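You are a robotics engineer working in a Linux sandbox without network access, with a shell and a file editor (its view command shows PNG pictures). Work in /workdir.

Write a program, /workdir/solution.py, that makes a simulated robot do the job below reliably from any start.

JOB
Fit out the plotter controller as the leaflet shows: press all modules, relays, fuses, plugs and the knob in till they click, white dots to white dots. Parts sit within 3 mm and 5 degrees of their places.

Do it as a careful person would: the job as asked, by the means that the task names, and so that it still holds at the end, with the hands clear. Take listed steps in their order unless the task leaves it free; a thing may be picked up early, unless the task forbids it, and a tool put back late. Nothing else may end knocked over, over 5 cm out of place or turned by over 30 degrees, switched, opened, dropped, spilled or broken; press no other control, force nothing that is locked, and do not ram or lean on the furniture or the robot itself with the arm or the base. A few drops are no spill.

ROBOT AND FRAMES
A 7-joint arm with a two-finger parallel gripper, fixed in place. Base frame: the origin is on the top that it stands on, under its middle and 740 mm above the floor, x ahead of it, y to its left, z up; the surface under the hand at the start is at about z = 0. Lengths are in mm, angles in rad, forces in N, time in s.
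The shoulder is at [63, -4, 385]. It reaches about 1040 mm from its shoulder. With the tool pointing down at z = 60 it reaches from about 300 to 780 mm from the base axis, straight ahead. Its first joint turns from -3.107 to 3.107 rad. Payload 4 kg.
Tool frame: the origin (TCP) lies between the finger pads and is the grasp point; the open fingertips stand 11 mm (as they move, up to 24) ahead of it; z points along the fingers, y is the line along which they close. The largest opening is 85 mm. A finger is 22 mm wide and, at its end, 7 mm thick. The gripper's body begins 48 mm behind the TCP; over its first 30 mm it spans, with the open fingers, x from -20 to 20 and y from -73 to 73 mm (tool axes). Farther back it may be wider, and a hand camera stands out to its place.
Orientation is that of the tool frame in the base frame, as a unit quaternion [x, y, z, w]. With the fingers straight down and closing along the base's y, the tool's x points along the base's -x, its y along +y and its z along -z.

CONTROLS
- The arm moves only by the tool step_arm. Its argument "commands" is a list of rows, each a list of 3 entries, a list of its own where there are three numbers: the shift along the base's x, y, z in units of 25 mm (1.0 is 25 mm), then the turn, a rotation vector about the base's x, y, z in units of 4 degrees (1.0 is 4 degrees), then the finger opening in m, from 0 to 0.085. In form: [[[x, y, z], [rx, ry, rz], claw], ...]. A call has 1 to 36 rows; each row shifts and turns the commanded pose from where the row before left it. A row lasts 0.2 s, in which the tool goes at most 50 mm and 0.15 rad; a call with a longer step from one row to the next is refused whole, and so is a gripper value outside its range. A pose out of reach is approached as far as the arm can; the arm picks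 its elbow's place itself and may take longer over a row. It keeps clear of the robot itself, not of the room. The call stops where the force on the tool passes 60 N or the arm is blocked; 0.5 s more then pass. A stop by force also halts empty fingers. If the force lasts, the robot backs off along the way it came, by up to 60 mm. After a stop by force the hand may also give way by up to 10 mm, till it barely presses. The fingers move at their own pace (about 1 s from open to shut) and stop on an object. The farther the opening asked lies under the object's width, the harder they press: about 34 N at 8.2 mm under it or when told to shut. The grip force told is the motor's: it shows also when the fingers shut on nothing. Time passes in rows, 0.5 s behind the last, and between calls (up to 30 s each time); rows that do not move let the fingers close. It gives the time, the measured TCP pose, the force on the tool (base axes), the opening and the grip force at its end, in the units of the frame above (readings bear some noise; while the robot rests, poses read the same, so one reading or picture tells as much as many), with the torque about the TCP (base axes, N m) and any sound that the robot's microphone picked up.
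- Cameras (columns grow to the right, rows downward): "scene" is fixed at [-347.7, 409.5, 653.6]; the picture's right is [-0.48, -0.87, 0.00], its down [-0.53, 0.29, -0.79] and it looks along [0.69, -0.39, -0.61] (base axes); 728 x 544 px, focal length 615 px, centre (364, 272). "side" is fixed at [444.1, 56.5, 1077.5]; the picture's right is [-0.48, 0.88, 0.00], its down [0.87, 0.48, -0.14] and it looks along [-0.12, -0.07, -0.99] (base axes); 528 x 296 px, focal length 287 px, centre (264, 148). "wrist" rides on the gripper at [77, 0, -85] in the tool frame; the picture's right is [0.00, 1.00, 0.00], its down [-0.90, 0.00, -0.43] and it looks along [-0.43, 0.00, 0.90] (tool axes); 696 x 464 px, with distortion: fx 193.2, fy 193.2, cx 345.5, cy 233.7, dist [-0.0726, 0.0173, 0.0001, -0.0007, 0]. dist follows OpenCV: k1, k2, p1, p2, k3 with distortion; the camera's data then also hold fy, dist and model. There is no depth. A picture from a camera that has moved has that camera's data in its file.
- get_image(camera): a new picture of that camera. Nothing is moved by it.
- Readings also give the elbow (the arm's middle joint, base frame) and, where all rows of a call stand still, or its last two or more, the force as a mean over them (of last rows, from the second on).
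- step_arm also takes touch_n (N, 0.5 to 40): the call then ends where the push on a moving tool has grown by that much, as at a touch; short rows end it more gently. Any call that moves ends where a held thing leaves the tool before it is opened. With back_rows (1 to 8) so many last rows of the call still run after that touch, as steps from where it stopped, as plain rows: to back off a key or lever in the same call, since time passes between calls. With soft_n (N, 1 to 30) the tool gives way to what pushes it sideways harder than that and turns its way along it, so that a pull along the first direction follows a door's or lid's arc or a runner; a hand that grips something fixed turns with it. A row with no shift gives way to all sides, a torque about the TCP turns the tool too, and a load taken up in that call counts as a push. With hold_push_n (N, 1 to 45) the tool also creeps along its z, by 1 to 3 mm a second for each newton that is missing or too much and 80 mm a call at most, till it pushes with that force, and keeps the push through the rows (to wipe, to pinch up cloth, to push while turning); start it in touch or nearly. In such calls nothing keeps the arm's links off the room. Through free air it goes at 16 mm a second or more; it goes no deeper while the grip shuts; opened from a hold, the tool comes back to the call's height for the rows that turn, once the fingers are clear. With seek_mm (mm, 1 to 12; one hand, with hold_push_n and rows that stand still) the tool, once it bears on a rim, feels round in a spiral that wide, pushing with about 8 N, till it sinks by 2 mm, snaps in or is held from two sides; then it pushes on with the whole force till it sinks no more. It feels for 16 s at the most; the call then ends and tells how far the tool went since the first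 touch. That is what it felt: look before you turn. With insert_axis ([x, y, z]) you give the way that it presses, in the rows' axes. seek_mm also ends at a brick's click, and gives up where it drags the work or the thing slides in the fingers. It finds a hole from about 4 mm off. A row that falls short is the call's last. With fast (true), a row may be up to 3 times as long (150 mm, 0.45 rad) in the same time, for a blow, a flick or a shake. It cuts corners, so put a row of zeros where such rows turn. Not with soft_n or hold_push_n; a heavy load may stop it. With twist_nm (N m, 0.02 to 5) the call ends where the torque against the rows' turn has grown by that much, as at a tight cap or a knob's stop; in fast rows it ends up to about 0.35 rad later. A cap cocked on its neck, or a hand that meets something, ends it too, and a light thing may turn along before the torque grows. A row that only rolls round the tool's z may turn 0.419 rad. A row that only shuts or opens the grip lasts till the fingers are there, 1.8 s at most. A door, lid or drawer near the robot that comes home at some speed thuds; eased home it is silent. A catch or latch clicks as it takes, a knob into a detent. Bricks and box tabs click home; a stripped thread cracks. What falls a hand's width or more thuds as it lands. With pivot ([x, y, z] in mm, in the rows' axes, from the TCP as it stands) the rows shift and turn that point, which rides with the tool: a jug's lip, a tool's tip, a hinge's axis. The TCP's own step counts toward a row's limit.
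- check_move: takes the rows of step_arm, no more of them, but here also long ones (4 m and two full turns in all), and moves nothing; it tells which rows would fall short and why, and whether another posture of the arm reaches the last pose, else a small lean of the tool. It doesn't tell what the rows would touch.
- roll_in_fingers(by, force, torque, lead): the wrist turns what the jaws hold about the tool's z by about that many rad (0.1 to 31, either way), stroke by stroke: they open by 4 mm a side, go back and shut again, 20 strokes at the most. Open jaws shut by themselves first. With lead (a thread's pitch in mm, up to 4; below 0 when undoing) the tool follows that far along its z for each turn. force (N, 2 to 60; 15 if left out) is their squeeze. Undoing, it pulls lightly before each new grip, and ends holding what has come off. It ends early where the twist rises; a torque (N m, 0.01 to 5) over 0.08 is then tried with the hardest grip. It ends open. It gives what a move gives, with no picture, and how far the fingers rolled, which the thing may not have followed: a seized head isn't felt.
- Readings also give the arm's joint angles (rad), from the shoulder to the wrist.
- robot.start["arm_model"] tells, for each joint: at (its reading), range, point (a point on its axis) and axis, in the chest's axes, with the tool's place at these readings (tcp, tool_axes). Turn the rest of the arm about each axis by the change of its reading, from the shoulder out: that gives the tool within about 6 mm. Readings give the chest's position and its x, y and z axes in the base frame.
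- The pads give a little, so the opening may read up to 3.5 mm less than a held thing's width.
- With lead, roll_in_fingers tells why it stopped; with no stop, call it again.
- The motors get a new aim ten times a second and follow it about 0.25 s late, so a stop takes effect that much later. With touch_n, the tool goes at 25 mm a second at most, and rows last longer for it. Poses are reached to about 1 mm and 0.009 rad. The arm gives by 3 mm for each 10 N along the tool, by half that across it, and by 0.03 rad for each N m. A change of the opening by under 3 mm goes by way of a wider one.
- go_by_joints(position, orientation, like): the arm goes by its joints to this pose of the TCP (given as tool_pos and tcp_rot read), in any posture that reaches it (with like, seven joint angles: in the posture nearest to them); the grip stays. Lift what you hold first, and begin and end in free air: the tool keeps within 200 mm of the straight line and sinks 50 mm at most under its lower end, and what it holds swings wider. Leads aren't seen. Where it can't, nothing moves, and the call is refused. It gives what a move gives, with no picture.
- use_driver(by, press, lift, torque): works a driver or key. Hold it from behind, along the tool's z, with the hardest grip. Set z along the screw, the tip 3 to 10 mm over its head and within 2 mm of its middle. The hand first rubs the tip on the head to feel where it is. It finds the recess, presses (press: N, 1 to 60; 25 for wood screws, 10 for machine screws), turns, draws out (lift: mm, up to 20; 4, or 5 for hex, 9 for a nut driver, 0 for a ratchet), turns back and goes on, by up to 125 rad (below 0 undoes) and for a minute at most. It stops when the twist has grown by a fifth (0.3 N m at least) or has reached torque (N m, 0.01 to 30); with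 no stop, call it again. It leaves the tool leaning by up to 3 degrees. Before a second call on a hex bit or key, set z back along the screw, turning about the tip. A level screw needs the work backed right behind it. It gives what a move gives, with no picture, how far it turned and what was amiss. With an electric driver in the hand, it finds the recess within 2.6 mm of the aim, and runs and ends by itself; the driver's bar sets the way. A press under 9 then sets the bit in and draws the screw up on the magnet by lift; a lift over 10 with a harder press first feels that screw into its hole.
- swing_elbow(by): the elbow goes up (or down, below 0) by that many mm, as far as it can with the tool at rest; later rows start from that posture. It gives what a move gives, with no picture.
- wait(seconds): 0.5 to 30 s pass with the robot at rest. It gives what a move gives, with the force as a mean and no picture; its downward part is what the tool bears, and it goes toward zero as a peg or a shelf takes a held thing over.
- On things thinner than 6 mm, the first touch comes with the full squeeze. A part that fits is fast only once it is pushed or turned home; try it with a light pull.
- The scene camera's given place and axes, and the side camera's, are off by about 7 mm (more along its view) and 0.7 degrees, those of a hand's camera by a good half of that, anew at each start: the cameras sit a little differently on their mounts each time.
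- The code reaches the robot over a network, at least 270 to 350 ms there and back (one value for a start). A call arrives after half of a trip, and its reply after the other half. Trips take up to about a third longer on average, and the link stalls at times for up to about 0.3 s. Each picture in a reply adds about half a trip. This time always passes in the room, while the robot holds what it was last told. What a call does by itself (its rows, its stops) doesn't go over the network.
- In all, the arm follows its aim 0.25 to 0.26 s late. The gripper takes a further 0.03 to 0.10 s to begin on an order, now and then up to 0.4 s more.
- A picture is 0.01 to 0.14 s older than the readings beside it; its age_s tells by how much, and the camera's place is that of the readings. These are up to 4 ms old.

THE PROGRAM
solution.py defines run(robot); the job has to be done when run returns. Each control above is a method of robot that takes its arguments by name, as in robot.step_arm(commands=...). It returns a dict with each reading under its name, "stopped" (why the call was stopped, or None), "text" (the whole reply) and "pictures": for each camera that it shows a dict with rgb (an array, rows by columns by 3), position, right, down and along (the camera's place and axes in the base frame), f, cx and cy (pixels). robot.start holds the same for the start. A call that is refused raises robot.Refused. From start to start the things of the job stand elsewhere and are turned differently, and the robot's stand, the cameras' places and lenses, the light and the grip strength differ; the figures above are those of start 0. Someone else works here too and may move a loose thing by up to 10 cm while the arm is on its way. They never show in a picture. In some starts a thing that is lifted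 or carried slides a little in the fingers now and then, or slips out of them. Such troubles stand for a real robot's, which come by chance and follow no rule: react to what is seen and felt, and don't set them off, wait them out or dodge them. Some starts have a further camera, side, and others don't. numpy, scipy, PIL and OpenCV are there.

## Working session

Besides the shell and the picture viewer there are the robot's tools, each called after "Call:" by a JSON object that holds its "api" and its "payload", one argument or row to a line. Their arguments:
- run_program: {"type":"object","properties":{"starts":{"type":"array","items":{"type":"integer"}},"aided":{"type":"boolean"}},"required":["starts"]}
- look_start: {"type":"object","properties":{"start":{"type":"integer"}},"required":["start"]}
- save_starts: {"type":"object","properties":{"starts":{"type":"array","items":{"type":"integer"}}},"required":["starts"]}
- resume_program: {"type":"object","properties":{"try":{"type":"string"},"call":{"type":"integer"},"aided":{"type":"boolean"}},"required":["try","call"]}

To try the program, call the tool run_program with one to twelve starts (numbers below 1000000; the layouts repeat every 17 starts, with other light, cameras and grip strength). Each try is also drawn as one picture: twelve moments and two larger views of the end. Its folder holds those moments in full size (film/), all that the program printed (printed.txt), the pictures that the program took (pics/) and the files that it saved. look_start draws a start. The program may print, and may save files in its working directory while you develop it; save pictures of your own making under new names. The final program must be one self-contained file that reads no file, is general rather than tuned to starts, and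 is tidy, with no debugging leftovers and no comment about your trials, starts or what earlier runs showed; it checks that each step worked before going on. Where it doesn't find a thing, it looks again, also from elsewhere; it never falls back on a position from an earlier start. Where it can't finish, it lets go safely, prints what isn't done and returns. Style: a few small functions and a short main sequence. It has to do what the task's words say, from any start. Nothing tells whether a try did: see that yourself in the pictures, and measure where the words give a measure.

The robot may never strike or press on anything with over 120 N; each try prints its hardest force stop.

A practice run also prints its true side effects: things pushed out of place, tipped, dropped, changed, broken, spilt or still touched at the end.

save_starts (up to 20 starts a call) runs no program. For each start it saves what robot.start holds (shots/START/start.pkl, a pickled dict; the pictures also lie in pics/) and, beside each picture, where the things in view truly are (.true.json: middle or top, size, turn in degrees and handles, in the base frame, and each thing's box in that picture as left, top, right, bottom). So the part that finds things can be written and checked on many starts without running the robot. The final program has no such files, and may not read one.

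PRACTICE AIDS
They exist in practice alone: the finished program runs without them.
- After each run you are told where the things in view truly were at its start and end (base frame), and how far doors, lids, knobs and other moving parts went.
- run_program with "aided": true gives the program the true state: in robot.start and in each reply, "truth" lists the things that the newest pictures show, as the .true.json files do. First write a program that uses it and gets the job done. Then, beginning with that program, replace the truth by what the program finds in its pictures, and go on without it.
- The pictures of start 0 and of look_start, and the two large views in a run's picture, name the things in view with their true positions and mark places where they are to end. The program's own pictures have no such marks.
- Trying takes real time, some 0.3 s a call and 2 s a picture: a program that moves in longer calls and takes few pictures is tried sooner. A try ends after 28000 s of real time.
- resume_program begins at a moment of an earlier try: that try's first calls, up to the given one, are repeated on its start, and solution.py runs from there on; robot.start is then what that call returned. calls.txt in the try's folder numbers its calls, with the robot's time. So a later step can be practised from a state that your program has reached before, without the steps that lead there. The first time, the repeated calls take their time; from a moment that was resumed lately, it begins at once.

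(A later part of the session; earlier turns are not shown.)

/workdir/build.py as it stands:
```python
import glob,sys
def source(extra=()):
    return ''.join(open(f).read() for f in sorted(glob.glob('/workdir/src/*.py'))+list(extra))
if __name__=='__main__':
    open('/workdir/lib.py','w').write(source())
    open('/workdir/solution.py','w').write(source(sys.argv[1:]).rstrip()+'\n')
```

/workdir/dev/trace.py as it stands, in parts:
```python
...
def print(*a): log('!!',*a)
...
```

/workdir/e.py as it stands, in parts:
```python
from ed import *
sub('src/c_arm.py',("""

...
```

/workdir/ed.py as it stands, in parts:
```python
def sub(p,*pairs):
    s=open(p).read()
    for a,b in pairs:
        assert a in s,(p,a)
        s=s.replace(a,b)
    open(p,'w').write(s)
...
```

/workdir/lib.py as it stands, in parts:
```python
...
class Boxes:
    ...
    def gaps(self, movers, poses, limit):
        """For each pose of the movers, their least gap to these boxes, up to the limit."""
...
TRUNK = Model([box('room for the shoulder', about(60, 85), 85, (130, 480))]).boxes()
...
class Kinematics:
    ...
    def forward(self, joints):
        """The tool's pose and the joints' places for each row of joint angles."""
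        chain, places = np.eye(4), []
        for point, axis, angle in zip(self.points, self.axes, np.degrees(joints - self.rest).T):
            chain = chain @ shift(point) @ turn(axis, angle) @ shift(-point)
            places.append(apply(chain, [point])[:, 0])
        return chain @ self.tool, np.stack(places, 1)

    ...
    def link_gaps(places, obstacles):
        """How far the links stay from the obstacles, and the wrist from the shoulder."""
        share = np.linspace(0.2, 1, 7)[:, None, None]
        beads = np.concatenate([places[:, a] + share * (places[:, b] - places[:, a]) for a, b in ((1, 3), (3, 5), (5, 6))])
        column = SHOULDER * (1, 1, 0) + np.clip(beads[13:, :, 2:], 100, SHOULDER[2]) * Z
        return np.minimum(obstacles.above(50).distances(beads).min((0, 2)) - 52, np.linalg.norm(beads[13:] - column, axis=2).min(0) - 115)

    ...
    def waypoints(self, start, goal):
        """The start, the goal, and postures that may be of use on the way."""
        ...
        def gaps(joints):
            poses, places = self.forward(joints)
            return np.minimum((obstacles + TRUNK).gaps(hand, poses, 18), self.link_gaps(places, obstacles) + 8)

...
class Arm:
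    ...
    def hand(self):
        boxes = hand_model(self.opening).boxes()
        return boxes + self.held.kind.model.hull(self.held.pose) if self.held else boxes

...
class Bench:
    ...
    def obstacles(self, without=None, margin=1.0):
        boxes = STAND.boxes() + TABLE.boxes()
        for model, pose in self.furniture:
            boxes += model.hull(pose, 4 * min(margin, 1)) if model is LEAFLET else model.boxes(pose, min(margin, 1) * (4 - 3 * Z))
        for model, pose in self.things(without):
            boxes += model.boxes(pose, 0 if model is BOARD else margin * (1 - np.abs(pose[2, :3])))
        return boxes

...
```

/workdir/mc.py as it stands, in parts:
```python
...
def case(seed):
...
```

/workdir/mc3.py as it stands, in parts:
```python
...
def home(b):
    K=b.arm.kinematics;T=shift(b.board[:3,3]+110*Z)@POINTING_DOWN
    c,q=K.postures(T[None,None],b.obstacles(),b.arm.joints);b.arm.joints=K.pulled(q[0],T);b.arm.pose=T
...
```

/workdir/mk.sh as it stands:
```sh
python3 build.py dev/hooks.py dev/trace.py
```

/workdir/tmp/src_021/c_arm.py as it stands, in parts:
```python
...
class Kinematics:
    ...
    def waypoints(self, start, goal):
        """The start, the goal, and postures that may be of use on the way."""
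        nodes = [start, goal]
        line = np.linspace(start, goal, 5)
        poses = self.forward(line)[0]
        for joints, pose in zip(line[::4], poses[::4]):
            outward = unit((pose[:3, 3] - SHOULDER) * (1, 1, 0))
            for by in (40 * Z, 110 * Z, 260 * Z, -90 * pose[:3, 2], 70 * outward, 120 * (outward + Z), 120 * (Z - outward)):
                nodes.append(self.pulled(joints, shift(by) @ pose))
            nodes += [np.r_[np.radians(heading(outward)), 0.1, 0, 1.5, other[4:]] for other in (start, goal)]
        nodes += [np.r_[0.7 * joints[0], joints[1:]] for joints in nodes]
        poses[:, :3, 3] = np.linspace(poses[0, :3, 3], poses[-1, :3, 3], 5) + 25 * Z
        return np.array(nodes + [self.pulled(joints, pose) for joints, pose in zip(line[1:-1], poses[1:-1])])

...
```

View /workdir/tmp/a.png

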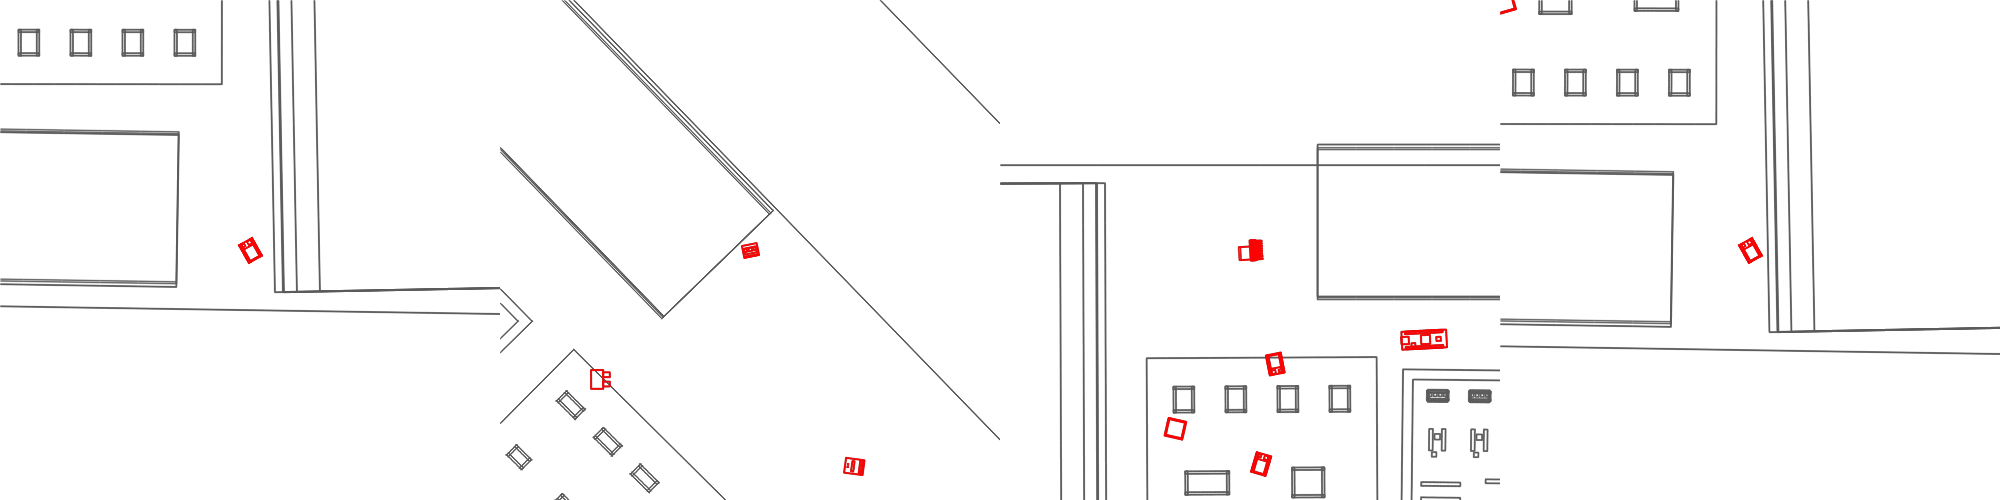

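```bash
cd /workdir && export OMP_NUM_THREADS=1 OPENBLAS_NUM_THREADS=1; cat > t15.py <<'E'
import sys;sys.argv=['','moved','[]']
from mc3 import *
b,p,rng=case(127);home(b);arm=b.arm;K=arm.kinematics;arm.opening=20
goal=np.array([1.66,0.94,0,1.55,0.01,0.65,1.54])
O=b.obstacles()+b.unseen
nodes=K.waypoints(arm.joints,goal);P,pl=K.forward(nodes)
print(np.c_[(O+TRUNK).gaps(arm.hand(),P,18),K.link_gaps(pl,O)+8,P[:,:3,3],nodes][:22])
for n in (0,3,4,8,11,12,13,14,17):
    P,pl=K.forward(np.linspace(goal,nodes[n],12));print(n,(O+TRUNK).gaps(arm.hand(),P,18).round(),(K.link_gaps(pl,O)+8).round())
E
python3 t15.py
```

```text
[[  18.    104.69  295.28  332.08  110.      0.95    0.71   -0.      2.      0.      0.44    2.19]
 [  15.75   25.07   13.12  528.9    73.54    1.66    0.94    0.      1.55    0.01    0.65    1.54]
 [  18.    109.44  295.28  332.08  150.      0.95    0.62   -0.      1.98    0.      0.55    2.19]
 [  18.     97.59  295.28  332.08  220.      0.95    0.47   -0.      1.91    0.      0.75    2.19]
 [  18.     47.88  295.28  332.08  370.      0.95    0.27   -0.      1.66    0.      1.21    2.19]
 [  18.    107.33  295.28  332.08  200.      0.95    0.51   -0.      1.94    0.      0.69    2.19]
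 [  18.     99.75  335.75  389.2   110.      0.95    0.79    0.      1.75   -0.      0.6     2.19]
 [  18.    106.28  364.65  430.    230.      0.95    0.68    0.      1.47   -0.      0.99    2.19]
 [  18.     41.85  225.91  234.17  230.      0.94    0.24   -0.01    2.27    0.      0.63    2.19]
 [  18.     27.64  424.62  516.96  655.11    0.95    0.1     0.      1.5     0.      0.44    2.19]
 [  18.     27.64  405.49  486.87  599.89    0.95    0.1     0.      1.5     0.01    0.65    1.54]
 [  15.75   26.19   13.12  528.9   113.54    1.66    0.87   -0.      1.54    0.01    0.73    1.54]
 [  15.75   25.27   13.12  528.9   183.54    1.66    0.75   -0.      1.51    0.01    0.88    1.54]
 [  15.75    9.59   13.12  528.9   333.54    1.66    0.58   -0.      1.29    0.01    1.27    1.54]
 [  15.93   25.55   12.58  528.72  163.54    1.66    0.78   -0.      1.52    0.01    0.84    1.54]
 [ -53.97  -28.81    6.94  598.62   73.54    1.66    1.05    0.      1.25    0.01    0.84    1.54]
 [-103.78  -78.61    2.52  648.43  193.54    1.66    1.      0.      0.92    0.      1.22    1.55]
 [  18.     -0.67   23.71  409.37  193.54    1.66    0.53   -0.01    1.93    0.02    0.68    1.53]
 [ -46.89  -41.03    2.79  630.09  655.11    1.66    0.1     0.      1.5     0.      0.44    2.19]
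 [ -11.64  -41.03    7.7   594.77  599.89    1.66    0.1     0.      1.5     0.01    0.65    1.54]
 [  18.    104.7   379.19  252.46  110.      0.67    0.71   -0.      2.      0.      0.44    2.19]
 [  -6.28   56.29  271.44  487.     73.54    1.16    0.94    0.      1.55    0.01    0.65    1.54]]
0 [ 16.   9.  -4. -10.   5.  18.  18.  18.  18.  18.  18.  18.] [ 25.  38.  41.  53.  68.  75.  82.  88.  95. 101. 104. 105.]
3 [16. 14. -4.  5. 18. 18. 18. 18. 18. 18. 18. 18.] [25. 38. 49. 58. 66. 74. 82. 89. 94. 97. 98. 98.]
4 [16. 16. -3. 16. 18. 18. 18. 18. 18. 18. 18. 18.] [25. 38. 47. 56. 66. 64. 64. 64. 63. 60. 55. 48.]
8 [16. 18.  7. 18. 18. 18. 18. 18. 18. 18. 18. 18.] [25. 39. 49. 58. 64. 62. 61. 61. 59. 56. 50. 42.]
11 [16. 16. 16. 15. 15. 15. 15. 15. 15. 16. 16. 16.] [25. 25. 25. 25. 25. 26. 26. 26. 26. 26. 26. 26.]
12 [16. 15. 14. 13. 13. 13. 13. 13. 13. 14. 15. 16.] [25. 25. 26. 26. 26. 26. 27. 27. 26. 26. 25. 25.]
13 [16. 10.  6.  3.  0. -1. -1.  0.  2.  6. 10. 16.] [25. 26. 26. 27. 26. 24. 24. 25. 26. 25. 17. 10.]
14 [16. 15. 15. 14. 14. 14. 14. 14. 14. 15. 15. 16.] [25. 25. 25. 26. 26. 26. 26. 26. 27. 27. 26. 26.]
17 [16. 18. 18. 18. 18. 18. 18. 18. 18. 18. 18. 18.] [25. 26. 26. 27. 26. 25. 26. 27. 25. 16.  7. -1.]
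```

```bash
cd /workdir && export OMP_NUM_THREADS=1 OPENBLAS_NUM_THREADS=1; python3 - <<'E'
from ed import *
sub('src/c_arm.py',("""            for by in (40 * Z, 110 * Z, 260 * Z, -90 * pose[:3, 2], 70 * outward, 120 * (outward + Z), 120 * (Z - outward)):
""","""            ways = np.array([(0, 40), (0, 110), (0, 260), (70, 0), (-70, 20), (120, 120), (-120, 120)]) @ (outward, Z)
            for by in (*ways, -90 * pose[:3, 2]):
"""))
E
python3 build.py; python3 mc3.py moved '[127]'; sh mt.sh 2; grep -A14 ">> drag" tmp/mock2/log.txt | cut -c1-170 | head -40
```

```text
ok  127 driver [ 29. 532.   7.] 1:w13[-1  0  0] 0:w13[0 0 1] 4
MOCK: out of reach [-1.94 -4.78  0.36 -0.44  0.18 -0.  ]
MOCK: out of reach [-2.63 -6.51  0.21 -0.59  0.24 -0.  ]
2 robot time 1118 cpu 208 
start 2 fitted 16
>> drag
    #314 go_b t664/163 dq 0.00 q [ 0.75  0.76 -0.02  1.93  0.22  0.76  1.13]  -> [334.4, 205.1, 114.5] F [0.0, 0.0, 0.0] w 17.6 0.0 
    #315 go_b t668/163 dq 0.00 q [0.45 0.92 0.   2.05 0.49 0.76 0.14]  -> [321.1, 14.2, 76.0] F [0.0, 0.0, 0.0] w 17.6 0.0 
    #316 shot 85 drag
  confirm [ 0.   -0.02]
  grasp False 1 ('18.8', array([-0., -1., -0.]), array([-0.  , -0.7 , 12.65])) 0.1
  drag [ 2.  3. 14.] [-15.97 -22.81   0.  ] lean 0.0 1.3
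    #317 step t670/164 d [0. 0. 0.] g0.0  -> [321.1, 14.2, 76.0] F [0.0, 0.0, 0.0] w 0.0 0.0 
    #318 go_b t672/165 dq 0.00 q [ 0.27  0.72 -0.02  2.14  0.25  0.57  0.44]  -> [339.1, 46.5, 104.7] F [0.0, 0.0, 0.0] w 0.0 0.0 
    #319 go_b t674/165 dq 0.00 q [ 0.26  0.7  -0.    2.33  0.    0.11  0.62]  -> [356.9, 78.8, 83.5] F [0.0, 0.0, 0.0] w 0.0 0.0 
    #320 step t678/165 d [  0.03  -0.05 -39.04] g0.0 {'touch_n': 4} -> [357.0, 78.7, 44.4] F [0.0, 0.0, 0.0] w 0.0 0.0 
    #321 step t681/165 d [  0.   0. -13.] g0.0 {'touch_n': 2} -> [357.0, 78.7, 37.5] F [0.0, 0.0, 0.0] w 0.0 0.0 
    #322 step t682/165 d [ 0.  0. -1.] g0.0  -> [357.0, 78.7, 36.5] F [0.0, 0.0, 0.0] w 0.0 0.0 
    #323 step t685/165 d [-15.97 -22.81   0.  ] g0.0 {'touch_n': 8} -> [341.0, 55.9, 36.5] F [0.0, 0.0, 0.0] w 0.0 0.0 
    #324 step t687/165 d [ 0.  0. 45.] g0.0  -> [341.0, 55.9, 81.5] F [0.0, 0.0, 0.0] w 0.0 0.0 
--
>> drag
    #371 go_b t783/179 dq 0.00 q [ 0.58  0.94  0.    1.66 -0.34  1.06 -0.34]  -> [316.1, 275.2, 103.1] F [0.0, 0.0, 0.0] w 24.3 0.0 
    #372 go_b t785/179 dq 0.00 q [ 0.55  1.02  0.    1.65 -0.35  1.04 -0.28]  -> [310.5, 262.4, 70.9] F [0.0, 0.0, 0.0] w 24.3 0.0 
    #373 shot 95 drag
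  confirm [0.   0.01]
  grasp False 1 ('18.8', array([-0.  , -0.92,  0.38]), array([-0.  , -1.94, 13.45])) 0.0
  drag [-3. -1. 11.] [64.56 17.3   0.  ] lean 0.0 1.3
    #374 step t786/181 d [0. 0. 0.] g0.0  -> [310.5, 262.4, 70.9] F [0.0, 0.0, 0.0] w 0.0 0.0 
    #375 go_b t788/181 dq 0.00 q [ 0.65  0.83  0.01  1.79 -0.18  0.81 -0.09]  -> [344.2, 262.6, 100.7] F [0.0, 0.0, 0.0] w 0.0 0.0 
    #376 go_b t790/181 dq 0.00 q [ 0.69  0.79 -0.    1.98  0.    0.38  0.18]  -> [377.7, 263.1, 80.5] F [0.0, 0.0, 0.0] w 0.0 0.0 
    #377 step t794/181 d [  0.02  -0.01 -39.04] g0.0 {'touch_n': 4} -> [377.7, 263.1, 41.4] F [0.0, 0.0, 0.0] w 0.0 0.0 
    #378 step t797/181 d [  0.   0. -13.] g0.0 {'touch_n': 2} -> [377.7, 263.1, 33.8] F [0.0, 0.0, 0.0] w 0.0 0.0 
    #379 step t798/181 d [ 0.  0. -1.] g0.0  -> [377.7, 263.1, 32.8] F [0.0, 0.0, 0.0] w 0.0 0.0 
    #380 step t805/181 d [64.56 17.3   0.  ] g0.0 {'touch_n': 8} -> [442.3, 280.4, 32.8] F [0.0, 0.0, 0.0] w 0.0 0.0 
    #381 step t807/181 d [ 0.  0. 45.] g0.0  -> [442.3, 280.4, 77.8] F [0.0, 0.0, 0.0] w 0.0 0.0 
```

```bash
cd /workdir && sh mk.sh; cp -r src tmp/src_022; python3 -c "print([(n,n%17) for n in [1001,1003,1004,1009,1010,1022,1032,1033,1029,1025,1039,1023]])"
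```

```text
[(1001, 15), (1003, 0), (1004, 1), (1009, 6), (1010, 7), (1022, 2), (1032, 12), (1033, 13), (1029, 9), (1025, 5), (1039, 2), (1023, 3)]
```

Call:
{"api": "run_program", "payload": {
  "starts": [1001,1003,1004,1009,1010,1022,1032,1033,1029,1025,1039,1023]
}}

```text
start 1001: the program ran to its end; ended at 2358 s after 910 calls; force stops 0; side effects: none; picture: runs/022_start1001/film.png
truly, at the start (base frame, mm): controller main board middle [370.0, -71.0, 21.0], turned -136.0 degrees; purple driver module middle [256.0, 37.0, 11.0], turned -9.0 degrees; purple driver module middle [472.0, 196.0, 20.0], turned 14.0 degrees; purple driver module middle [576.0, 182.0, 20.0], turned -72.0 degrees; purple driver module middle [614.0, -23.0, 11.0], turned -17.0 degrees; green motor plug middle [152.0, -190.0, 20.0], turned -155.0 degrees; green motor plug middle [55.0, -328.0, 6.0], turned 72.0 degrees; green motor plug middle [262.0, -205.0, 20.0], turned -163.0 degrees; green motor plug middle [79.0, -382.0, 6.0], turned -45.0 degrees; orange power plug middle [180.0, -495.0, 11.0], turned -48.0 degrees; red blade fuse middle [124.0, -157.0, 12.0], turned 2.0 degrees; yellow blade fuse middle [197.0, -236.0, 12.0], turned -21.0 degrees; blue relay middle [108.0, -244.0, 20.0], turned 86.0 degrees; blue relay middle [304.0, -390.0, 11.0], turned -59.0 degrees; red processor module middle [678.0, 113.0, 18.0], turned -83.0 degrees; grey display module middle [433.0, 141.0, 17.0], turned -50.0 degrees
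truly, at the end (base frame, mm): controller main board middle [370.0, -71.0, 21.0], turned -136.0 degrees; purple driver module middle [405.0, -51.0, 33.0], turned -136.0 degrees; purple driver module middle [345.0, -110.0, 33.0], turned -136.0 degrees; purple driver module middle [435.0, -22.0, 33.0], turned -136.0 degrees; purple driver module middle [374.0, -81.0, 33.0], turned -136.0 degrees; green motor plug middle [375.0, -141.0, 34.0], turned -136.0 degrees; green motor plug middle [405.0, -112.0, 34.0], turned -136.0 degrees; green motor plug middle [435.0, -83.0, 34.0], turned -136.0 degrees; green motor plug middle [465.0, -53.0, 34.0], turned -135.0 degrees; orange power plug middle [347.0, -170.0, 34.0], turned -136.0 degrees; red blade fuse middle [324.0, -147.0, 32.0], turned -136.0 degrees; yellow blade fuse middle [302.0, -124.0, 32.0], turned 44.0 degrees; blue relay middle [277.0, -101.0, 33.0], turned -136.0 degrees; blue relay middle [300.0, -78.0, 33.0], turned -136.0 degrees; red processor module middle [396.0, 13.0, 31.0], turned -136.0 degrees; grey display module middle [354.0, -28.0, 31.0], turned -136.0 degrees

start 1003: the program ran to its end; ended at 1727 s after 698 calls; force stops 0; side effects: none; picture: runs/022_start1003/film.png
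truly, at the start (base frame, mm): controller main board middle [378.0, 95.0, 21.0], turned -45.0 degrees; purple driver module middle [285.0, 339.0, 11.0], turned -96.0 degrees; purple driver module middle [327.0, 254.0, 20.0], turned 57.0 degrees; purple driver module middle [309.0, -55.0, 11.0], turned -1.0 degrees; purple driver module middle [403.0, 233.0, 11.0], turned 6.0 degrees; green motor plug middle [254.0, -12.0, 11.0], turned -122.0 degrees; green motor plug middle [470.0, -83.0, 20.0], turned 125.0 degrees; green motor plug middle [444.0, -25.0, 6.0], turned -118.0 degrees; green motor plug middle [426.0, -147.0, 20.0], turned -123.0 degrees; orange power plug middle [423.0, -203.0, 8.0], turned -145.0 degrees; red blade fuse middle [562.0, -2.0, 13.0], turned 57.0 degrees; yellow blade fuse middle [585.0, -83.0, 12.0], turned 17.0 degrees; blue relay middle [689.0, 39.0, 11.0], turned 132.0 degrees; blue relay middle [684.0, -179.0, 11.0], turned 168.0 degrees; red processor module middle [207.0, 154.0, 18.0], turned 77.0 degrees; grey display module middle [54.0, 307.0, 13.0], turned 3.0 degrees
truly, at the end (base frame, mm): controller main board middle [378.0, 95.0, 21.0], turned -45.0 degrees; purple driver module middle [329.0, 159.0, 33.0], turned -45.0 degrees; purple driver module middle [358.0, 129.0, 33.0], turned -45.0 degrees; purple driver module middle [418.0, 70.0, 33.0], turned -45.0 degrees; purple driver module middle [388.0, 100.0, 33.0], turned -45.0 degrees; green motor plug middle [420.0, 131.0, 34.0], turned -45.0 degrees; green motor plug middle [390.0, 160.0, 34.0], turned -45.0 degrees; green motor plug middle [360.0, 190.0, 34.0], turned -45.0 degrees; green motor plug middle [449.0, 101.0, 34.0], turned -45.0 degrees; orange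 power plug middle [477.0, 73.0, 34.0], turned -45.0 degrees; red blade fuse middle [455.0, 50.0, 32.0], turned -45.0 degrees; yellow blade fuse middle [432.0, 27.0, 32.0], turned -45.0 degrees; blue relay middle [387.0, 25.0, 33.0], turned -45.0 degrees; blue relay middle [410.0, 2.0, 33.0], turned -45.0 degrees; red processor module middle [295.0, 120.0, 31.0], turned -45.0 degrees; grey display module middle [336.0, 78.0, 31.0], turned -45.0 degrees

start 1004: the program ran to its end; ended at 1349 s after 556 calls; force stops 0; side effects: none; picture: runs/022_start1004/film.png
truly, at the start (base frame, mm): controller main board middle [350.0, -335.0, 21.0], turned 180.0 degrees; purple driver module middle [586.0, -218.0, 20.0], turned 180.0 degrees; purple driver module middle [247.0, -458.0, 11.0], turned -79.0 degrees; purple driver module middle [617.0, -388.0, 20.0], turned -140.0 degrees; purple driver module middle [573.0, -161.0, 11.0], turned 31.0 degrees; green motor plug middle [-106.0, -328.0, 11.0], turned 117.0 degrees; green motor plug middle [80.0, -406.0, 20.0], turned -37.0 degrees; green motor plug middle [202.0, -351.0, 6.0], turned 73.0 degrees; green motor plug middle [77.0, -586.0, 11.0], turned 119.0 degrees; orange power plug middle [508.0, -293.0, 20.0], turned 105.0 degrees; red blade fuse middle [350.0, -169.0, 3.0], turned -44.0 degrees; yellow blade fuse middle [293.0, -231.0, 3.0], turned 34.0 degrees; blue relay middle [-5.0, -270.0, 20.0], turned 113.0 degrees; blue relay middle [245.0, -191.0, 11.0], turned 32.0 degrees; red processor module middle [662.0, -430.0, 18.0], turned -150.0 degrees; grey display module middle [611.0, -262.0, 17.0], turned 12.0 degrees
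truly, at the end (base frame, mm): controller main board middle [350.0, -335.0, 21.0], turned -180.0 degrees; purple driver module middle [388.0, -345.0, 33.0], turned -180.0 degrees; purple driver module middle [304.0, -345.0, 33.0], turned -180.0 degrees; purple driver module middle [346.0, -345.0, 33.0], turned -180.0 degrees; purple driver module middle [430.0, -345.0, 33.0], turned -180.0 degrees; green motor plug middle [304.0, -389.0, 34.0], turned 180.0 degrees; green motor plug middle [430.0, -389.0, 34.0], turned 180.0 degrees; green motor plug middle [346.0, -389.0, 34.0], turned 180.0 degrees; green motor plug middle [388.0, -389.0, 34.0], turned 180.0 degrees; orange power plug middle [264.0, -389.0, 34.0], turned -180.0 degrees; red blade fuse middle [264.0, -357.0, 32.0], turned -180.0 degrees; yellow blade fuse middle [264.0, -325.0, 32.0], turned -180.0 degrees; blue relay middle [294.0, -291.0, 33.0], turned -180.0 degrees; blue relay middle [262.0, -291.0, 33.0], turned -180.0 degrees; red processor module middle [427.0, -293.0, 31.0], turned 180.0 degrees; grey display module middle [368.0, -293.0, 31.0], turned -179.0 degrees

start 1009: the program ran to its end; ended at 1510 s after 616 calls; force stops 0; side effects: none; picture: runs/022_start1009/film.png
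truly, at the start (base frame, mm): controller main board middle [350.0, -335.0, 21.0], turned 180.0 degrees; purple driver module middle [612.0, -235.0, 20.0], turned 71.0 degrees; purple driver module middle [710.0, -231.0, 20.0], turned 75.0 degrees; purple driver module middle [542.0, -207.0, 20.0], turned -97.0 degrees; purple driver module middle [589.0, -144.0, 11.0], turned 83.0 degrees; green motor plug middle [-70.0, -296.0, 11.0], turned -120.0 degrees; green motor plug middle [144.0, -219.0, 20.0], turned -133.0 degrees; green motor plug middle [81.0, -264.0, 20.0], turned 113.0 degrees; green motor plug middle [220.0, -279.0, 6.0], turned -92.0 degrees; orange power plug middle [348.0, -152.0, 11.0], turned 174.0 degrees; red blade fuse middle [235.0, -226.0, 3.0], turned -163.0 degrees; yellow blade fuse middle [-5.0, -422.0, 12.0], turned -148.0 degrees; blue relay middle [415.0, -108.0, 11.0], turned -118.0 degrees; blue relay middle [81.0, -498.0, 11.0], turned -117.0 degrees; red processor module middle [586.0, -339.0, 18.0], turned 55.0 degrees; grey display module middle [511.0, -307.0, 17.0], turned -10.0 degrees
truly, at the end (base frame, mm): controller main board middle [350.0, -335.0, 21.0], turned -180.0 degrees; purple driver module middle [388.0, -345.0, 33.0], turned 180.0 degrees; purple driver module middle [346.0, -345.0, 33.0], turned 180.0 degrees; purple driver module middle [304.0, -345.0, 33.0], turned -180.0 degrees; purple driver module middle [430.0, -345.0, 33.0], turned -180.0 degrees; green motor plug middle [304.0, -389.0, 34.0], turned -180.0 degrees; green motor plug middle [430.0, -389.0, 34.0], turned 180.0 degrees; green motor plug middle [388.0, -389.0, 34.0], turned 180.0 degrees; green motor plug middle [346.0, -389.0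, 34.0], turned 180.0 degrees; orange power plug middle [264.0, -389.0, 34.0], turned 180.0 degrees; red blade fuse middle [264.0, -357.0, 32.0], turned -180.0 degrees; blue relay middle [294.0, -291.0, 33.0], turned 180.0 degrees; blue relay middle [262.0, -291.0, 33.0], turned 180.0 degrees; red processor module middle [427.0, -293.0, 31.0], turned -180.0 degrees; grey display module middle [368.0, -293.0, 31.0], turned 180.0 degrees; black menu knob middle [325.0, -291.0, 40.0], turned -39.0 degrees

start 1010: the program ran to its end; ended at 1315 s after 575 calls; force stops 0; side effects: none; picture: runs/022_start1010/film.png
truly, at the start (base frame, mm): controller main board middle [370.0, 200.0, 21.0], turned -94.0 degrees; purple driver module middle [228.0, 575.0, 20.0], turned 148.0 degrees; purple driver module middle [333.0, 534.0, 20.0], turned 6.0 degrees; purple driver module middle [178.0, 303.0, 11.0], turned -42.0 degrees; purple driver module middle [155.0, 215.0, 11.0], turned 102.0 degrees; green motor plug middle [572.0, -85.0, 11.0], turned -148.0 degrees; green motor plug middle [524.0, -203.0, 11.0], turned -71.0 degrees; green motor plug middle [346.0, -139.0, 20.0], turned -25.0 degrees; green motor plug middle [261.0, -57.0, 20.0], turned 145.0 degrees; orange power plug middle [423.0, -51.0, 20.0], turned -150.0 degrees; red blade fuse middle [230.0, -129.0, 12.0], turned 73.0 degrees; yellow blade fuse middle [357.0, -230.0, 3.0], turned 26.0 degrees; blue relay middle [270.0, -251.0, 11.0], turned -150.0 degrees; blue relay middle [345.0, -91.0, 20.0], turned 157.0 degrees; red processor module middle [169.0, 359.0, 14.0], turned -167.0 degrees; grey display module middle [418.0, 509.0, 17.0], turned -27.0 degrees
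truly, at the end (base frame, mm): controller main board middle [370.0, 200.0, 21.0], turned -94.0 degrees; purple driver module middle [377.0, 153.0, 33.0], turned -94.0 degrees; purple driver module middle [383.0, 237.0, 33.0], turned -94.0 degrees; purple driver module middle [385.0, 279.0, 33.0], turned -94.0 degrees; purple driver module middle [380.0, 195.0, 33.0], turned -94.0 degrees; green motor plug middle [426.0, 235.0, 34.0], turned -94.0 degrees; green motor plug middle [421.0, 151.0, 34.0], turned -94.0 degrees; green motor plug middle [429.0, 277.0, 34.0], turned -94.0 degrees; green motor plug middle [424.0, 193.0, 34.0], turned -94.0 degrees; orange power plug middle [418.0, 111.0, 34.0], turned -94.0 degrees; red blade fuse middle [386.0, 113.0, 32.0], turned -94.0 degrees; yellow blade fuse middle [354.0, 115.0, 32.0], turned -94.0 degrees; blue relay middle [322.0, 147.0, 33.0], turned -94.0 degrees; blue relay middle [320.0, 115.0, 33.0], turned -94.0 degrees; red processor module middle [333.0, 279.0, 31.0], turned -94.0 degrees; grey display module middle [329.0, 221.0, 31.0], turned -94.0 degrees

start 1022: the program ran to its end; ended at 1618 s after 649 calls; force stops 0; side effects: none; picture: runs/022_start1022/film.png
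truly, at the start (base frame, mm): controller main board middle [335.0, 400.0, 21.0], turned -90.0 degrees; purple driver module middle [414.0, 676.0, 20.0], turned 31.0 degrees; purple driver module middle [158.0, 479.0, 11.0], turned 178.0 degrees; purple driver module middle [222.0, 549.0, 20.0], turned -74.0 degrees; purple driver module middle [171.0, 688.0, 11.0], turned -138.0 degrees; green motor plug middle [147.0, 398.0, 11.0], turned -104.0 degrees; green motor plug middle [216.0, 407.0, 11.0], turned -32.0 degrees; green motor plug middle [498.0, 27.0, 11.0], turned 166.0 degrees; green motor plug middle [330.0, 195.0, 20.0], turned -153.0 degrees; orange power plug middle [268.0, 116.0, 20.0], turned -133.0 degrees; red blade fuse middle [381.0, 264.0, 6.0], turned -153.0 degrees; yellow blade fuse middle [355.0, 76.0, 12.0], turned 178.0 degrees; blue relay middle [159.0, 240.0, 8.0], turned -87.0 degrees; blue relay middle [362.0, 12.0, 11.0], turned -124.0 degrees; red processor module middle [246.0, 716.0, 18.0], turned 116.0 degrees; grey display module middle [181.0, 552.0, 12.0], turned -98.0 degrees
truly, at the end (base frame, mm): controller main board middle [335.0, 400.0, 21.0], turned -90.0 degrees; purple driver module middle [345.0, 354.0, 33.0], turned -90.0 degrees; purple driver module middle [345.0, 396.0, 33.0], turned -90.0 degrees; purple driver module middle [345.0, 480.0, 33.0], turned -90.0 degrees; purple driver module middle [345.0, 438.0, 33.0], turned -90.0 degrees; green motor plug middle [389.0, 438.0, 34.0], turned -90.0 degrees; green motor plug middle [389.0, 354.0, 34.0], turned -90.0 degrees; green motor plug middle [389.0, 480.0, 34.0], turned -90.0 degrees; green motor plug middle [389.0, 396.0, 34.0], turned -90.0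 degrees; orange power plug middle [389.0, 314.0, 34.0], turned -90.0 degrees; red blade fuse middle [357.0, 314.0, 32.0], turned -90.0 degrees; yellow blade fuse middle [325.0, 315.0, 32.0], turned -90.0 degrees; blue relay middle [291.0, 344.0, 33.0], turned -90.0 degrees; blue relay middle [291.0, 312.0, 33.0], turned -90.0 degrees; red processor module middle [293.0, 477.0, 31.0], turned -90.0 degrees; grey display module middle [293.0, 418.0, 31.0], turned -90.0 degrees

start 1032: the program ran to its end; ended at 2093 s after 832 calls; force stops 0; side effects: none; picture: runs/022_start1032/film.png
truly, at the start (base frame, mm): controller main board middle [458.0, -228.0, 21.0], turned -101.0 degrees; purple driver module middle [852.0, -233.0, 8.0], turned -98.0 degrees; purple driver module middle [769.0, -292.0, 20.0], turned 83.0 degrees; purple driver module middle [609.0, -368.0, 20.0], turned 174.0 degrees; purple driver module middle [568.0, -393.0, 11.0], turned -88.0 degrees; green motor plug middle [327.0, -291.0, 11.0], turned 15.0 degrees; green motor plug middle [62.0, -259.0, 11.0], turned -57.0 degrees; green motor plug middle [101.0, -217.0, 20.0], turned -106.0 degrees; green motor plug middle [197.0, -410.0, 11.0], turned 3.0 degrees; orange power plug middle [383.0, -396.0, 11.0], turned -103.0 degrees; red blade fuse middle [321.0, -236.0, 3.0], turned 175.0 degrees; yellow blade fuse middle [176.0, -480.0, 3.0], turned 128.0 degrees; blue relay middle [273.0, -410.0, 10.0], turned 163.0 degrees; blue relay middle [247.0, -389.0, 11.0], turned -87.0 degrees; red processor module middle [734.0, -480.0, 9.0], turned -174.0 degrees; grey display module middle [718.0, -171.0, 17.0], turned 124.0 degrees
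truly, at the end (base frame, mm): controller main board middle [458.0, -229.0, 21.0], turned -101.0 degrees; purple driver module middle [468.0, -234.0, 33.0], turned -100.0 degrees; purple driver module middle [475.0, -193.0, 33.0], turned -101.0 degrees; purple driver module middle [483.0, -152.0, 33.0], turned -101.0 degrees; purple driver module middle [460.0, -276.0, 33.0], turned -101.0 degrees; green motor plug middle [526.0, -160.0, 34.0], turned -100.0 degrees; green motor plug middle [518.0, -201.0, 34.0], turned -101.0 degrees; green motor plug middle [511.0, -243.0, 34.0], turned -101.0 degrees; green motor plug middle [503.0, -284.0, 34.0], turned -100.0 degrees; orange power plug middle [496.0, -323.0, 34.0], turned -100.0 degrees; red blade fuse middle [464.0, -317.0, 32.0], turned -101.0 degrees; yellow blade fuse middle [433.0, -311.0, 32.0], turned -101.0 degrees; blue relay middle [405.0, -276.0, 33.0], turned -101.0 degrees; blue relay middle [399.0, -307.0, 33.0], turned -101.0 degrees; red processor module middle [431.0, -146.0, 31.0], turned -101.0 degrees; grey display module middle [420.0, -203.0, 31.0], turned -101.0 degrees

start 1033: the program ran to its end; ended at 1658 s after 685 calls; force stops 0; side effects: none; picture: runs/022_start1033/film.png
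truly, at the start (base frame, mm): controller main board middle [348.0, 458.0, 21.0], turned -89.0 degrees; purple driver module middle [91.0, 600.0, 11.0], turned -137.0 degrees; purple driver module middle [546.0, 758.0, 11.0], turned 133.0 degrees; purple driver module middle [170.0, 780.0, 11.0], turned -83.0 degrees; purple driver module middle [348.0, 625.0, 20.0], turned -152.0 degrees; green motor plug middle [360.0, 44.0, 11.0], turned 117.0 degrees; green motor plug middle [511.0, 142.0, 11.0], turned 15.0 degrees; green motor plug middle [218.0, 316.0, 11.0], turned -27.0 degrees; green motor plug middle [219.0, 192.0, 20.0], turned 75.0 degrees; orange power plug middle [540.0, 221.0, 11.0], turned 150.0 degrees; red blade fuse middle [338.0, 281.0, 12.0], turned 18.0 degrees; yellow blade fuse middle [249.0, 246.0, 13.0], turned 76.0 degrees; blue relay middle [230.0, 536.0, 11.0], turned -20.0 degrees; blue relay middle [169.0, 524.0, 11.0], turned 90.0 degrees; red processor module middle [229.0, 623.0, 18.0], turned 62.0 degrees; grey display module middle [296.0, 637.0, 17.0], turned 26.0 degrees
truly, at the end (base frame, mm): controller main board middle [348.0, 458.0, 21.0], turned -89.0 degrees; purple driver module middle [358.0, 454.0, 33.0], turned -89.0 degrees; purple driver module middle [359.0, 412.0, 33.0], turned -89.0 degrees; purple driver module middle [358.0, 538.0, 33.0], turned -89.0 degrees; purple driver module middle [358.0, 496.0, 33.0], turned -89.0 degrees; green motor plug middle [401.0, 538.0, 34.0], turned -90.0 degrees; green motor plug middle [403.0, 412.0, 34.0], turned -90.0 degrees; green motor plug middle [402.0, 454.0, 34.0], turned -90.0 degrees; green motor plug middle [402.0, 496.0, 34.0], turned -90.0 degrees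; orange power plug middle [403.0, 372.0, 34.0], turned -90.0 degrees; red blade fuse middle [371.0, 372.0, 32.0], turned -89.0 degrees; yellow blade fuse middle [339.0, 372.0, 32.0], turned -89.0 degrees; blue relay middle [305.0, 369.0, 33.0], turned -90.0 degrees; blue relay middle [305.0, 402.0, 33.0], turned -90.0 degrees; red processor module middle [306.0, 534.0, 31.0], turned -90.0 degrees; grey display module middle [306.0, 476.0, 31.0], turned -89.0 degrees

start 1029: the program ran to its end; ended at 1820 s after 752 calls; force stops 0; side effects: none; picture: runs/022_start1029/film.png
truly, at the start (base frame, mm): controller main board middle [285.0, 400.0, 21.0], turned -90.0 degrees; purple driver module middle [142.0, 601.0, 20.0], turned -57.0 degrees; purple driver module middle [224.0, 711.0, 20.0], turned -31.0 degrees; purple driver module middle [399.0, 636.0, 8.0], turned -154.0 degrees; purple driver module middle [167.0, 651.0, 20.0], turned -159.0 degrees; green motor plug middle [146.0, 486.0, 11.0], turned 110.0 degrees; green motor plug middle [395.0, 478.0, 11.0], turned 3.0 degrees; green motor plug middle [107.0, 259.0, 11.0], turned 89.0 degrees; green motor plug middle [446.0, 5.0, 11.0], turned -125.0 degrees; orange power plug middle [339.0, 205.0, 20.0], turned -151.0 degrees; red blade fuse middle [358.0, 153.0, 12.0], turned -27.0 degrees; yellow blade fuse middle [184.0, 285.0, 3.0], turned -56.0 degrees; blue relay middle [90.0, 453.0, 11.0], turned 120.0 degrees; blue relay middle [291.0, 192.0, 20.0], turned -107.0 degrees; red processor module middle [84.0, 697.0, 9.0], turned 9.0 degrees; grey display module middle [440.0, 722.0, 8.0], turned -101.0 degrees
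truly, at the end (base frame, mm): controller main board middle [285.0, 400.0, 21.0], turned -90.0 degrees; purple driver module middle [295.0, 480.0, 33.0], turned -90.0 degrees; purple driver module middle [295.0, 396.0, 33.0], turned -90.0 degrees; purple driver module middle [295.0, 354.0, 33.0], turned -90.0 degrees; purple driver module middle [295.0, 438.0, 33.0], turned -90.0 degrees; green motor plug middle [339.0, 480.0, 34.0], turned -90.0 degrees; green motor plug middle [339.0, 438.0, 34.0], turned -90.0 degrees; green motor plug middle [339.0, 354.0, 34.0], turned -90.0 degrees; green motor plug middle [339.0, 396.0, 34.0], turned -90.0 degrees; orange power plug middle [339.0, 314.0, 34.0], turned -90.0 degrees; red blade fuse middle [307.0, 315.0, 33.0], turned -90.0 degrees; yellow blade fuse middle [275.0, 314.0, 32.0], turned -90.0 degrees; blue relay middle [241.0, 312.0, 33.0], turned -90.0 degrees; blue relay middle [241.0, 344.0, 33.0], turned -90.0 degrees; red processor module middle [243.0, 477.0, 31.0], turned -90.0 degrees; grey display module middle [243.0, 418.0, 31.0], turned -90.0 degrees

start 1025: the program ran to its end; ended at 1648 s after 634 calls; force stops 0; side effects: none; picture: runs/022_start1025/film.png
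truly, at the start (base frame, mm): controller main board middle [391.0, -94.0, 21.0], turned -136.0 degrees; purple driver module middle [324.0, 140.0, 11.0], turned 151.0 degrees; purple driver module middle [613.0, -35.0, 11.0], turned -69.0 degrees; purple driver module middle [480.0, 206.0, 20.0], turned -114.0 degrees; purple driver module middle [397.0, 134.0, 20.0], turned 170.0 degrees; green motor plug middle [212.0, -274.0, 20.0], turned -173.0 degrees; green motor plug middle [54.0, -296.0, 20.0], turned 64.0 degrees; green motor plug middle [267.0, -150.0, 6.0], turned 129.0 degrees; green motor plug middle [234.0, -476.0, 11.0], turned 140.0 degrees; orange power plug middle [220.0, -400.0, 11.0], turned 61.0 degrees; red blade fuse middle [192.0, -306.0, 12.0], turned -118.0 degrees; yellow blade fuse middle [187.0, -93.0, 3.0], turned 41.0 degrees; blue relay middle [78.0, -365.0, 10.0], turned -176.0 degrees; blue relay middle [261.0, -68.0, 11.0], turned -159.0 degrees; red processor module middle [692.0, -73.0, 9.0], turned 68.0 degrees; grey display module middle [658.0, 143.0, 17.0], turned 35.0 degrees
truly, at the end (base frame, mm): controller main board middle [391.0, -94.0, 21.0], turned -136.0 degrees; purple driver module middle [395.0, -104.0, 33.0], turned -136.0 degrees; purple driver module middle [365.0, -133.0, 33.0], turned -136.0 degrees; purple driver module middle [425.0, -74.0, 33.0], turned -135.0 degrees; purple driver module middle [455.0, -45.0, 33.0], turned -135.0 degrees; green motor plug middle [426.0, -135.0, 34.0], turned -136.0 degrees; green motor plug middle [456.0, -106.0, 34.0], turned -136.0 degrees; green motor plug middle [486.0, -76.0, 34.0], turned -136.0 degrees; green motor plug middle [396.0, -164.0, 34.0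], turned -136.0 degrees; orange power plug middle [367.0, -193.0, 34.0], turned -136.0 degrees; red blade fuse middle [345.0, -170.0, 32.0], turned -136.0 degrees; yellow blade fuse middle [323.0, -147.0, 32.0], turned -136.0 degrees; blue relay middle [320.0, -102.0, 33.0], turned -136.0 degrees; blue relay middle [297.0, -124.0, 33.0], turned -136.0 degrees; red processor module middle [416.0, -10.0, 31.0], turned -136.0 degrees; grey display module middle [375.0, -51.0, 31.0], turned -135.0 degrees

start 1039: the program ran to its end; ended at 1714 s after 676 calls; force stops 0; side effects: none; picture: runs/022_start1039/film.png
truly, at the start (base frame, mm): controller main board middle [335.0, 400.0, 21.0], turned -90.0 degrees; purple driver module middle [414.0, 676.0, 20.0], turned 31.0 degrees; purple driver module middle [158.0, 479.0, 11.0], turned 178.0 degrees; purple driver module middle [222.0, 549.0, 20.0], turned -74.0 degrees; purple driver module middle [171.0, 688.0, 11.0], turned -138.0 degrees; green motor plug middle [147.0, 398.0, 11.0], turned -104.0 degrees; green motor plug middle [216.0, 407.0, 11.0], turned -32.0 degrees; green motor plug middle [498.0, 27.0, 11.0], turned 166.0 degrees; green motor plug middle [330.0, 195.0, 20.0], turned -153.0 degrees; orange power plug middle [268.0, 116.0, 20.0], turned -133.0 degrees; red blade fuse middle [381.0, 264.0, 6.0], turned -153.0 degrees; yellow blade fuse middle [355.0, 76.0, 12.0], turned 178.0 degrees; blue relay middle [159.0, 240.0, 8.0], turned -87.0 degrees; blue relay middle [362.0, 12.0, 11.0], turned -124.0 degrees; red processor module middle [246.0, 716.0, 18.0], turned 116.0 degrees; grey display module middle [181.0, 552.0, 12.0], turned -98.0 degrees
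truly, at the end (base frame, mm): controller main board middle [335.0, 400.0, 21.0], turned -90.0 degrees; purple driver module middle [345.0, 354.0, 33.0], turned -90.0 degrees; purple driver module middle [345.0, 438.0, 33.0], turned -90.0 degrees; purple driver module middle [345.0, 480.0, 33.0], turned -90.0 degrees; purple driver module middle [345.0, 396.0, 33.0], turned -90.0 degrees; green motor plug middle [389.0, 438.0, 34.0], turned -90.0 degrees; green motor plug middle [389.0, 354.0, 34.0], turned -90.0 degrees; green motor plug middle [389.0, 480.0, 34.0], turned -91.0 degrees; green motor plug middle [389.0, 396.0, 34.0], turned -90.0 degrees; orange power plug middle [389.0, 314.0, 34.0], turned -90.0 degrees; red blade fuse middle [357.0, 314.0, 32.0], turned -90.0 degrees; yellow blade fuse middle [325.0, 314.0, 32.0], turned -90.0 degrees; blue relay middle [291.0, 344.0, 33.0], turned -90.0 degrees; blue relay middle [291.0, 312.0, 33.0], turned -90.0 degrees; red processor module middle [293.0, 477.0, 31.0], turned -90.0 degrees; grey display module middle [293.0, 418.0, 31.0], turned -90.0 degrees

start 1023: the program ran to its end; ended at 1553 s after 612 calls; force stops 0; side effects: none; picture: runs/022_start1023/film.png
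truly, at the start (base frame, mm): controller main board middle [450.0, -285.0, 21.0], turned 180.0 degrees; purple driver module middle [822.0, -287.0, 20.0], turned -94.0 degrees; purple driver module middle [703.0, -219.0, 20.0], turned 93.0 degrees; purple driver module middle [773.0, -159.0, 20.0], turned -33.0 degrees; purple driver module middle [327.0, -403.0, 11.0], turned -75.0 degrees; green motor plug middle [203.0, -145.0, 20.0], turned -156.0 degrees; green motor plug middle [93.0, -238.0, 20.0], turned 169.0 degrees; green motor plug middle [338.0, -132.0, 6.0], turned -118.0 degrees; green motor plug middle [222.0, -286.0, 20.0], turned 157.0 degrees; orange power plug middle [361.0, -90.0, 11.0], turned 28.0 degrees; red blade fuse middle [114.0, -170.0, 12.0], turned 163.0 degrees; yellow blade fuse middle [318.0, -27.0, 3.0], turned -155.0 degrees; blue relay middle [106.0, -360.0, 17.0], turned 90.0 degrees; blue relay middle [300.0, -204.0, 20.0], turned 28.0 degrees; red processor module middle [455.0, -165.0, 9.0], turned -28.0 degrees; grey display module middle [626.0, -205.0, 17.0], turned -123.0 degrees
truly, at the end (base frame, mm): controller main board middle [450.0, -285.0, 21.0], turned -180.0 degrees; purple driver module middle [530.0, -295.0, 33.0], turned -180.0 degrees; purple driver module middle [488.0, -295.0, 33.0], turned -180.0 degrees; purple driver module middle [446.0, -295.0, 33.0], turned 180.0 degrees; purple driver module middle [404.0, -295.0, 33.0], turned -180.0 degrees; green motor plug middle [488.0, -339.0, 34.0], turned 179.0 degrees; green motor plug middle [404.0, -339.0, 34.0], turned 180.0 degrees; green motor plug middle [530.0, -339.0, 34.0], turned 179.0 degrees; green motor plug middle [446.0, -339.0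, 34.0], turned 180.0 degrees; orange power plug middle [364.0, -339.0, 34.0], turned 180.0 degrees; red blade fuse middle [364.0, -307.0, 32.0], turned -180.0 degrees; yellow blade fuse middle [364.0, -275.0, 32.0], turned -180.0 degrees; blue relay middle [362.0, -241.0, 33.0], turned -180.0 degrees; blue relay middle [394.0, -241.0, 33.0], turned 180.0 degrees; red processor module middle [527.0, -243.0, 31.0], turned 180.0 degrees; grey display module middle [468.0, -243.0, 31.0], turned -180.0 degrees
```

```bash
cd /workdir; for d in runs/022_*; do echo "== $d"; grep -c '^++' $d/log.txt; grep '^!!' $d/log.txt | uniq -c; tail -1 $d/log.txt; done; echo; grep -E "BAD|NOWAY" tmp/d1.txt | head -30; wc -l tmp/d1.txt; tail -3 tmp/d1.txt
```

```text
== runs/022_start1001
16
      1 !! the fingertip missed the red fuse
cpu 488 real 3035 MB 666
== runs/022_start1003
16
      1 !! the fingers missed the red fuse
cpu 254 real 2285 MB 682
== runs/022_start1004
16
cpu 177 real 1914 MB 664
== runs/022_start1009
16
cpu 211 real 2067 MB 679
== runs/022_start1010
16
      1 !! the motor plug is no longer where it was
cpu 178 real 1887 MB 662
== runs/022_start1022
16
      1 !! the processor did not click
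      1 !! the relay slipped out of the fingers
cpu 239 real 2162 MB 683
== runs/022_start1023
16
      1 !! the arm met something on its way
cpu 198 real 2123 MB 687
== runs/022_start1025
16
      1 !! the motor plug slipped out of the fingers
cpu 245 real 2289 MB 694
== runs/022_start1029
16
cpu 261 real 2367 MB 665
== runs/022_start1032
16
cpu 282 real 2659 MB 712
== runs/022_start1033
16
      1 !! the motor plug is no longer where it was
cpu 206 real 2196 MB 662
== runs/022_start1039
16
cpu 282 real 2224 MB 697

BAD 101 red fuse (90, 0) [505. -25.  22.] NOWAY nudge nudge nudge nudge nudge NOWAY nudge 92
BAD 102 yellow fuse (90, 0) [432.   2.  22.] nudge nudge nudge nudge nudge nudge nudge nudge 70
BAD 118 yellow fuse (90, 0) [520. -44.  22.] NOWAY nudge nudge nudge nudge nudge NOWAY NOWAY 162
BAD 199 yellow fuse (90, 0) [ 426. -277.   22.] nudge nudge nudge nudge nudge nudge nudge nudge 398
BAD 203 red fuse (90, 0) [526.   5.  22.] NOWAY nudge nudge nudge nudge nudge NOWAY nudge 214
BAD 253 yellow fuse (90, 0) [ 317. -106.   22.] nudge nudge nudge nudge nudge nudge nudge 0:w19[0 1 0] 245
BAD 254 red fuse (90, 0) [499. -18.  22.] nudge nudge nudge NOWAY nudge nudge nudge nudge 189
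BAD 305 red fuse (90, 0) [532.  13.  22.] NOWAY nudge nudge nudge nudge nudge NOWAY nudge 150
BAD 311 red fuse (90, 0) [ 403. -131.   22.] nudge nudge nudge NOWAY nudge nudge NOWAY nudge 79
273 tmp/d1.txt
ok  327 red fuse (90, 0) [ 283. -190.   11.] 0:w19[0 1 0] 2
ok  328 relay (180, 0) [333. -93.  31.] 1:w19[-1  0  0] 0:w19[0 0 1] 3
ok  329 driver (-96, 0) [ 366. -356.   30.] 1:w15[ 0 -1  0] 0:w12[0 0 1] 3
```

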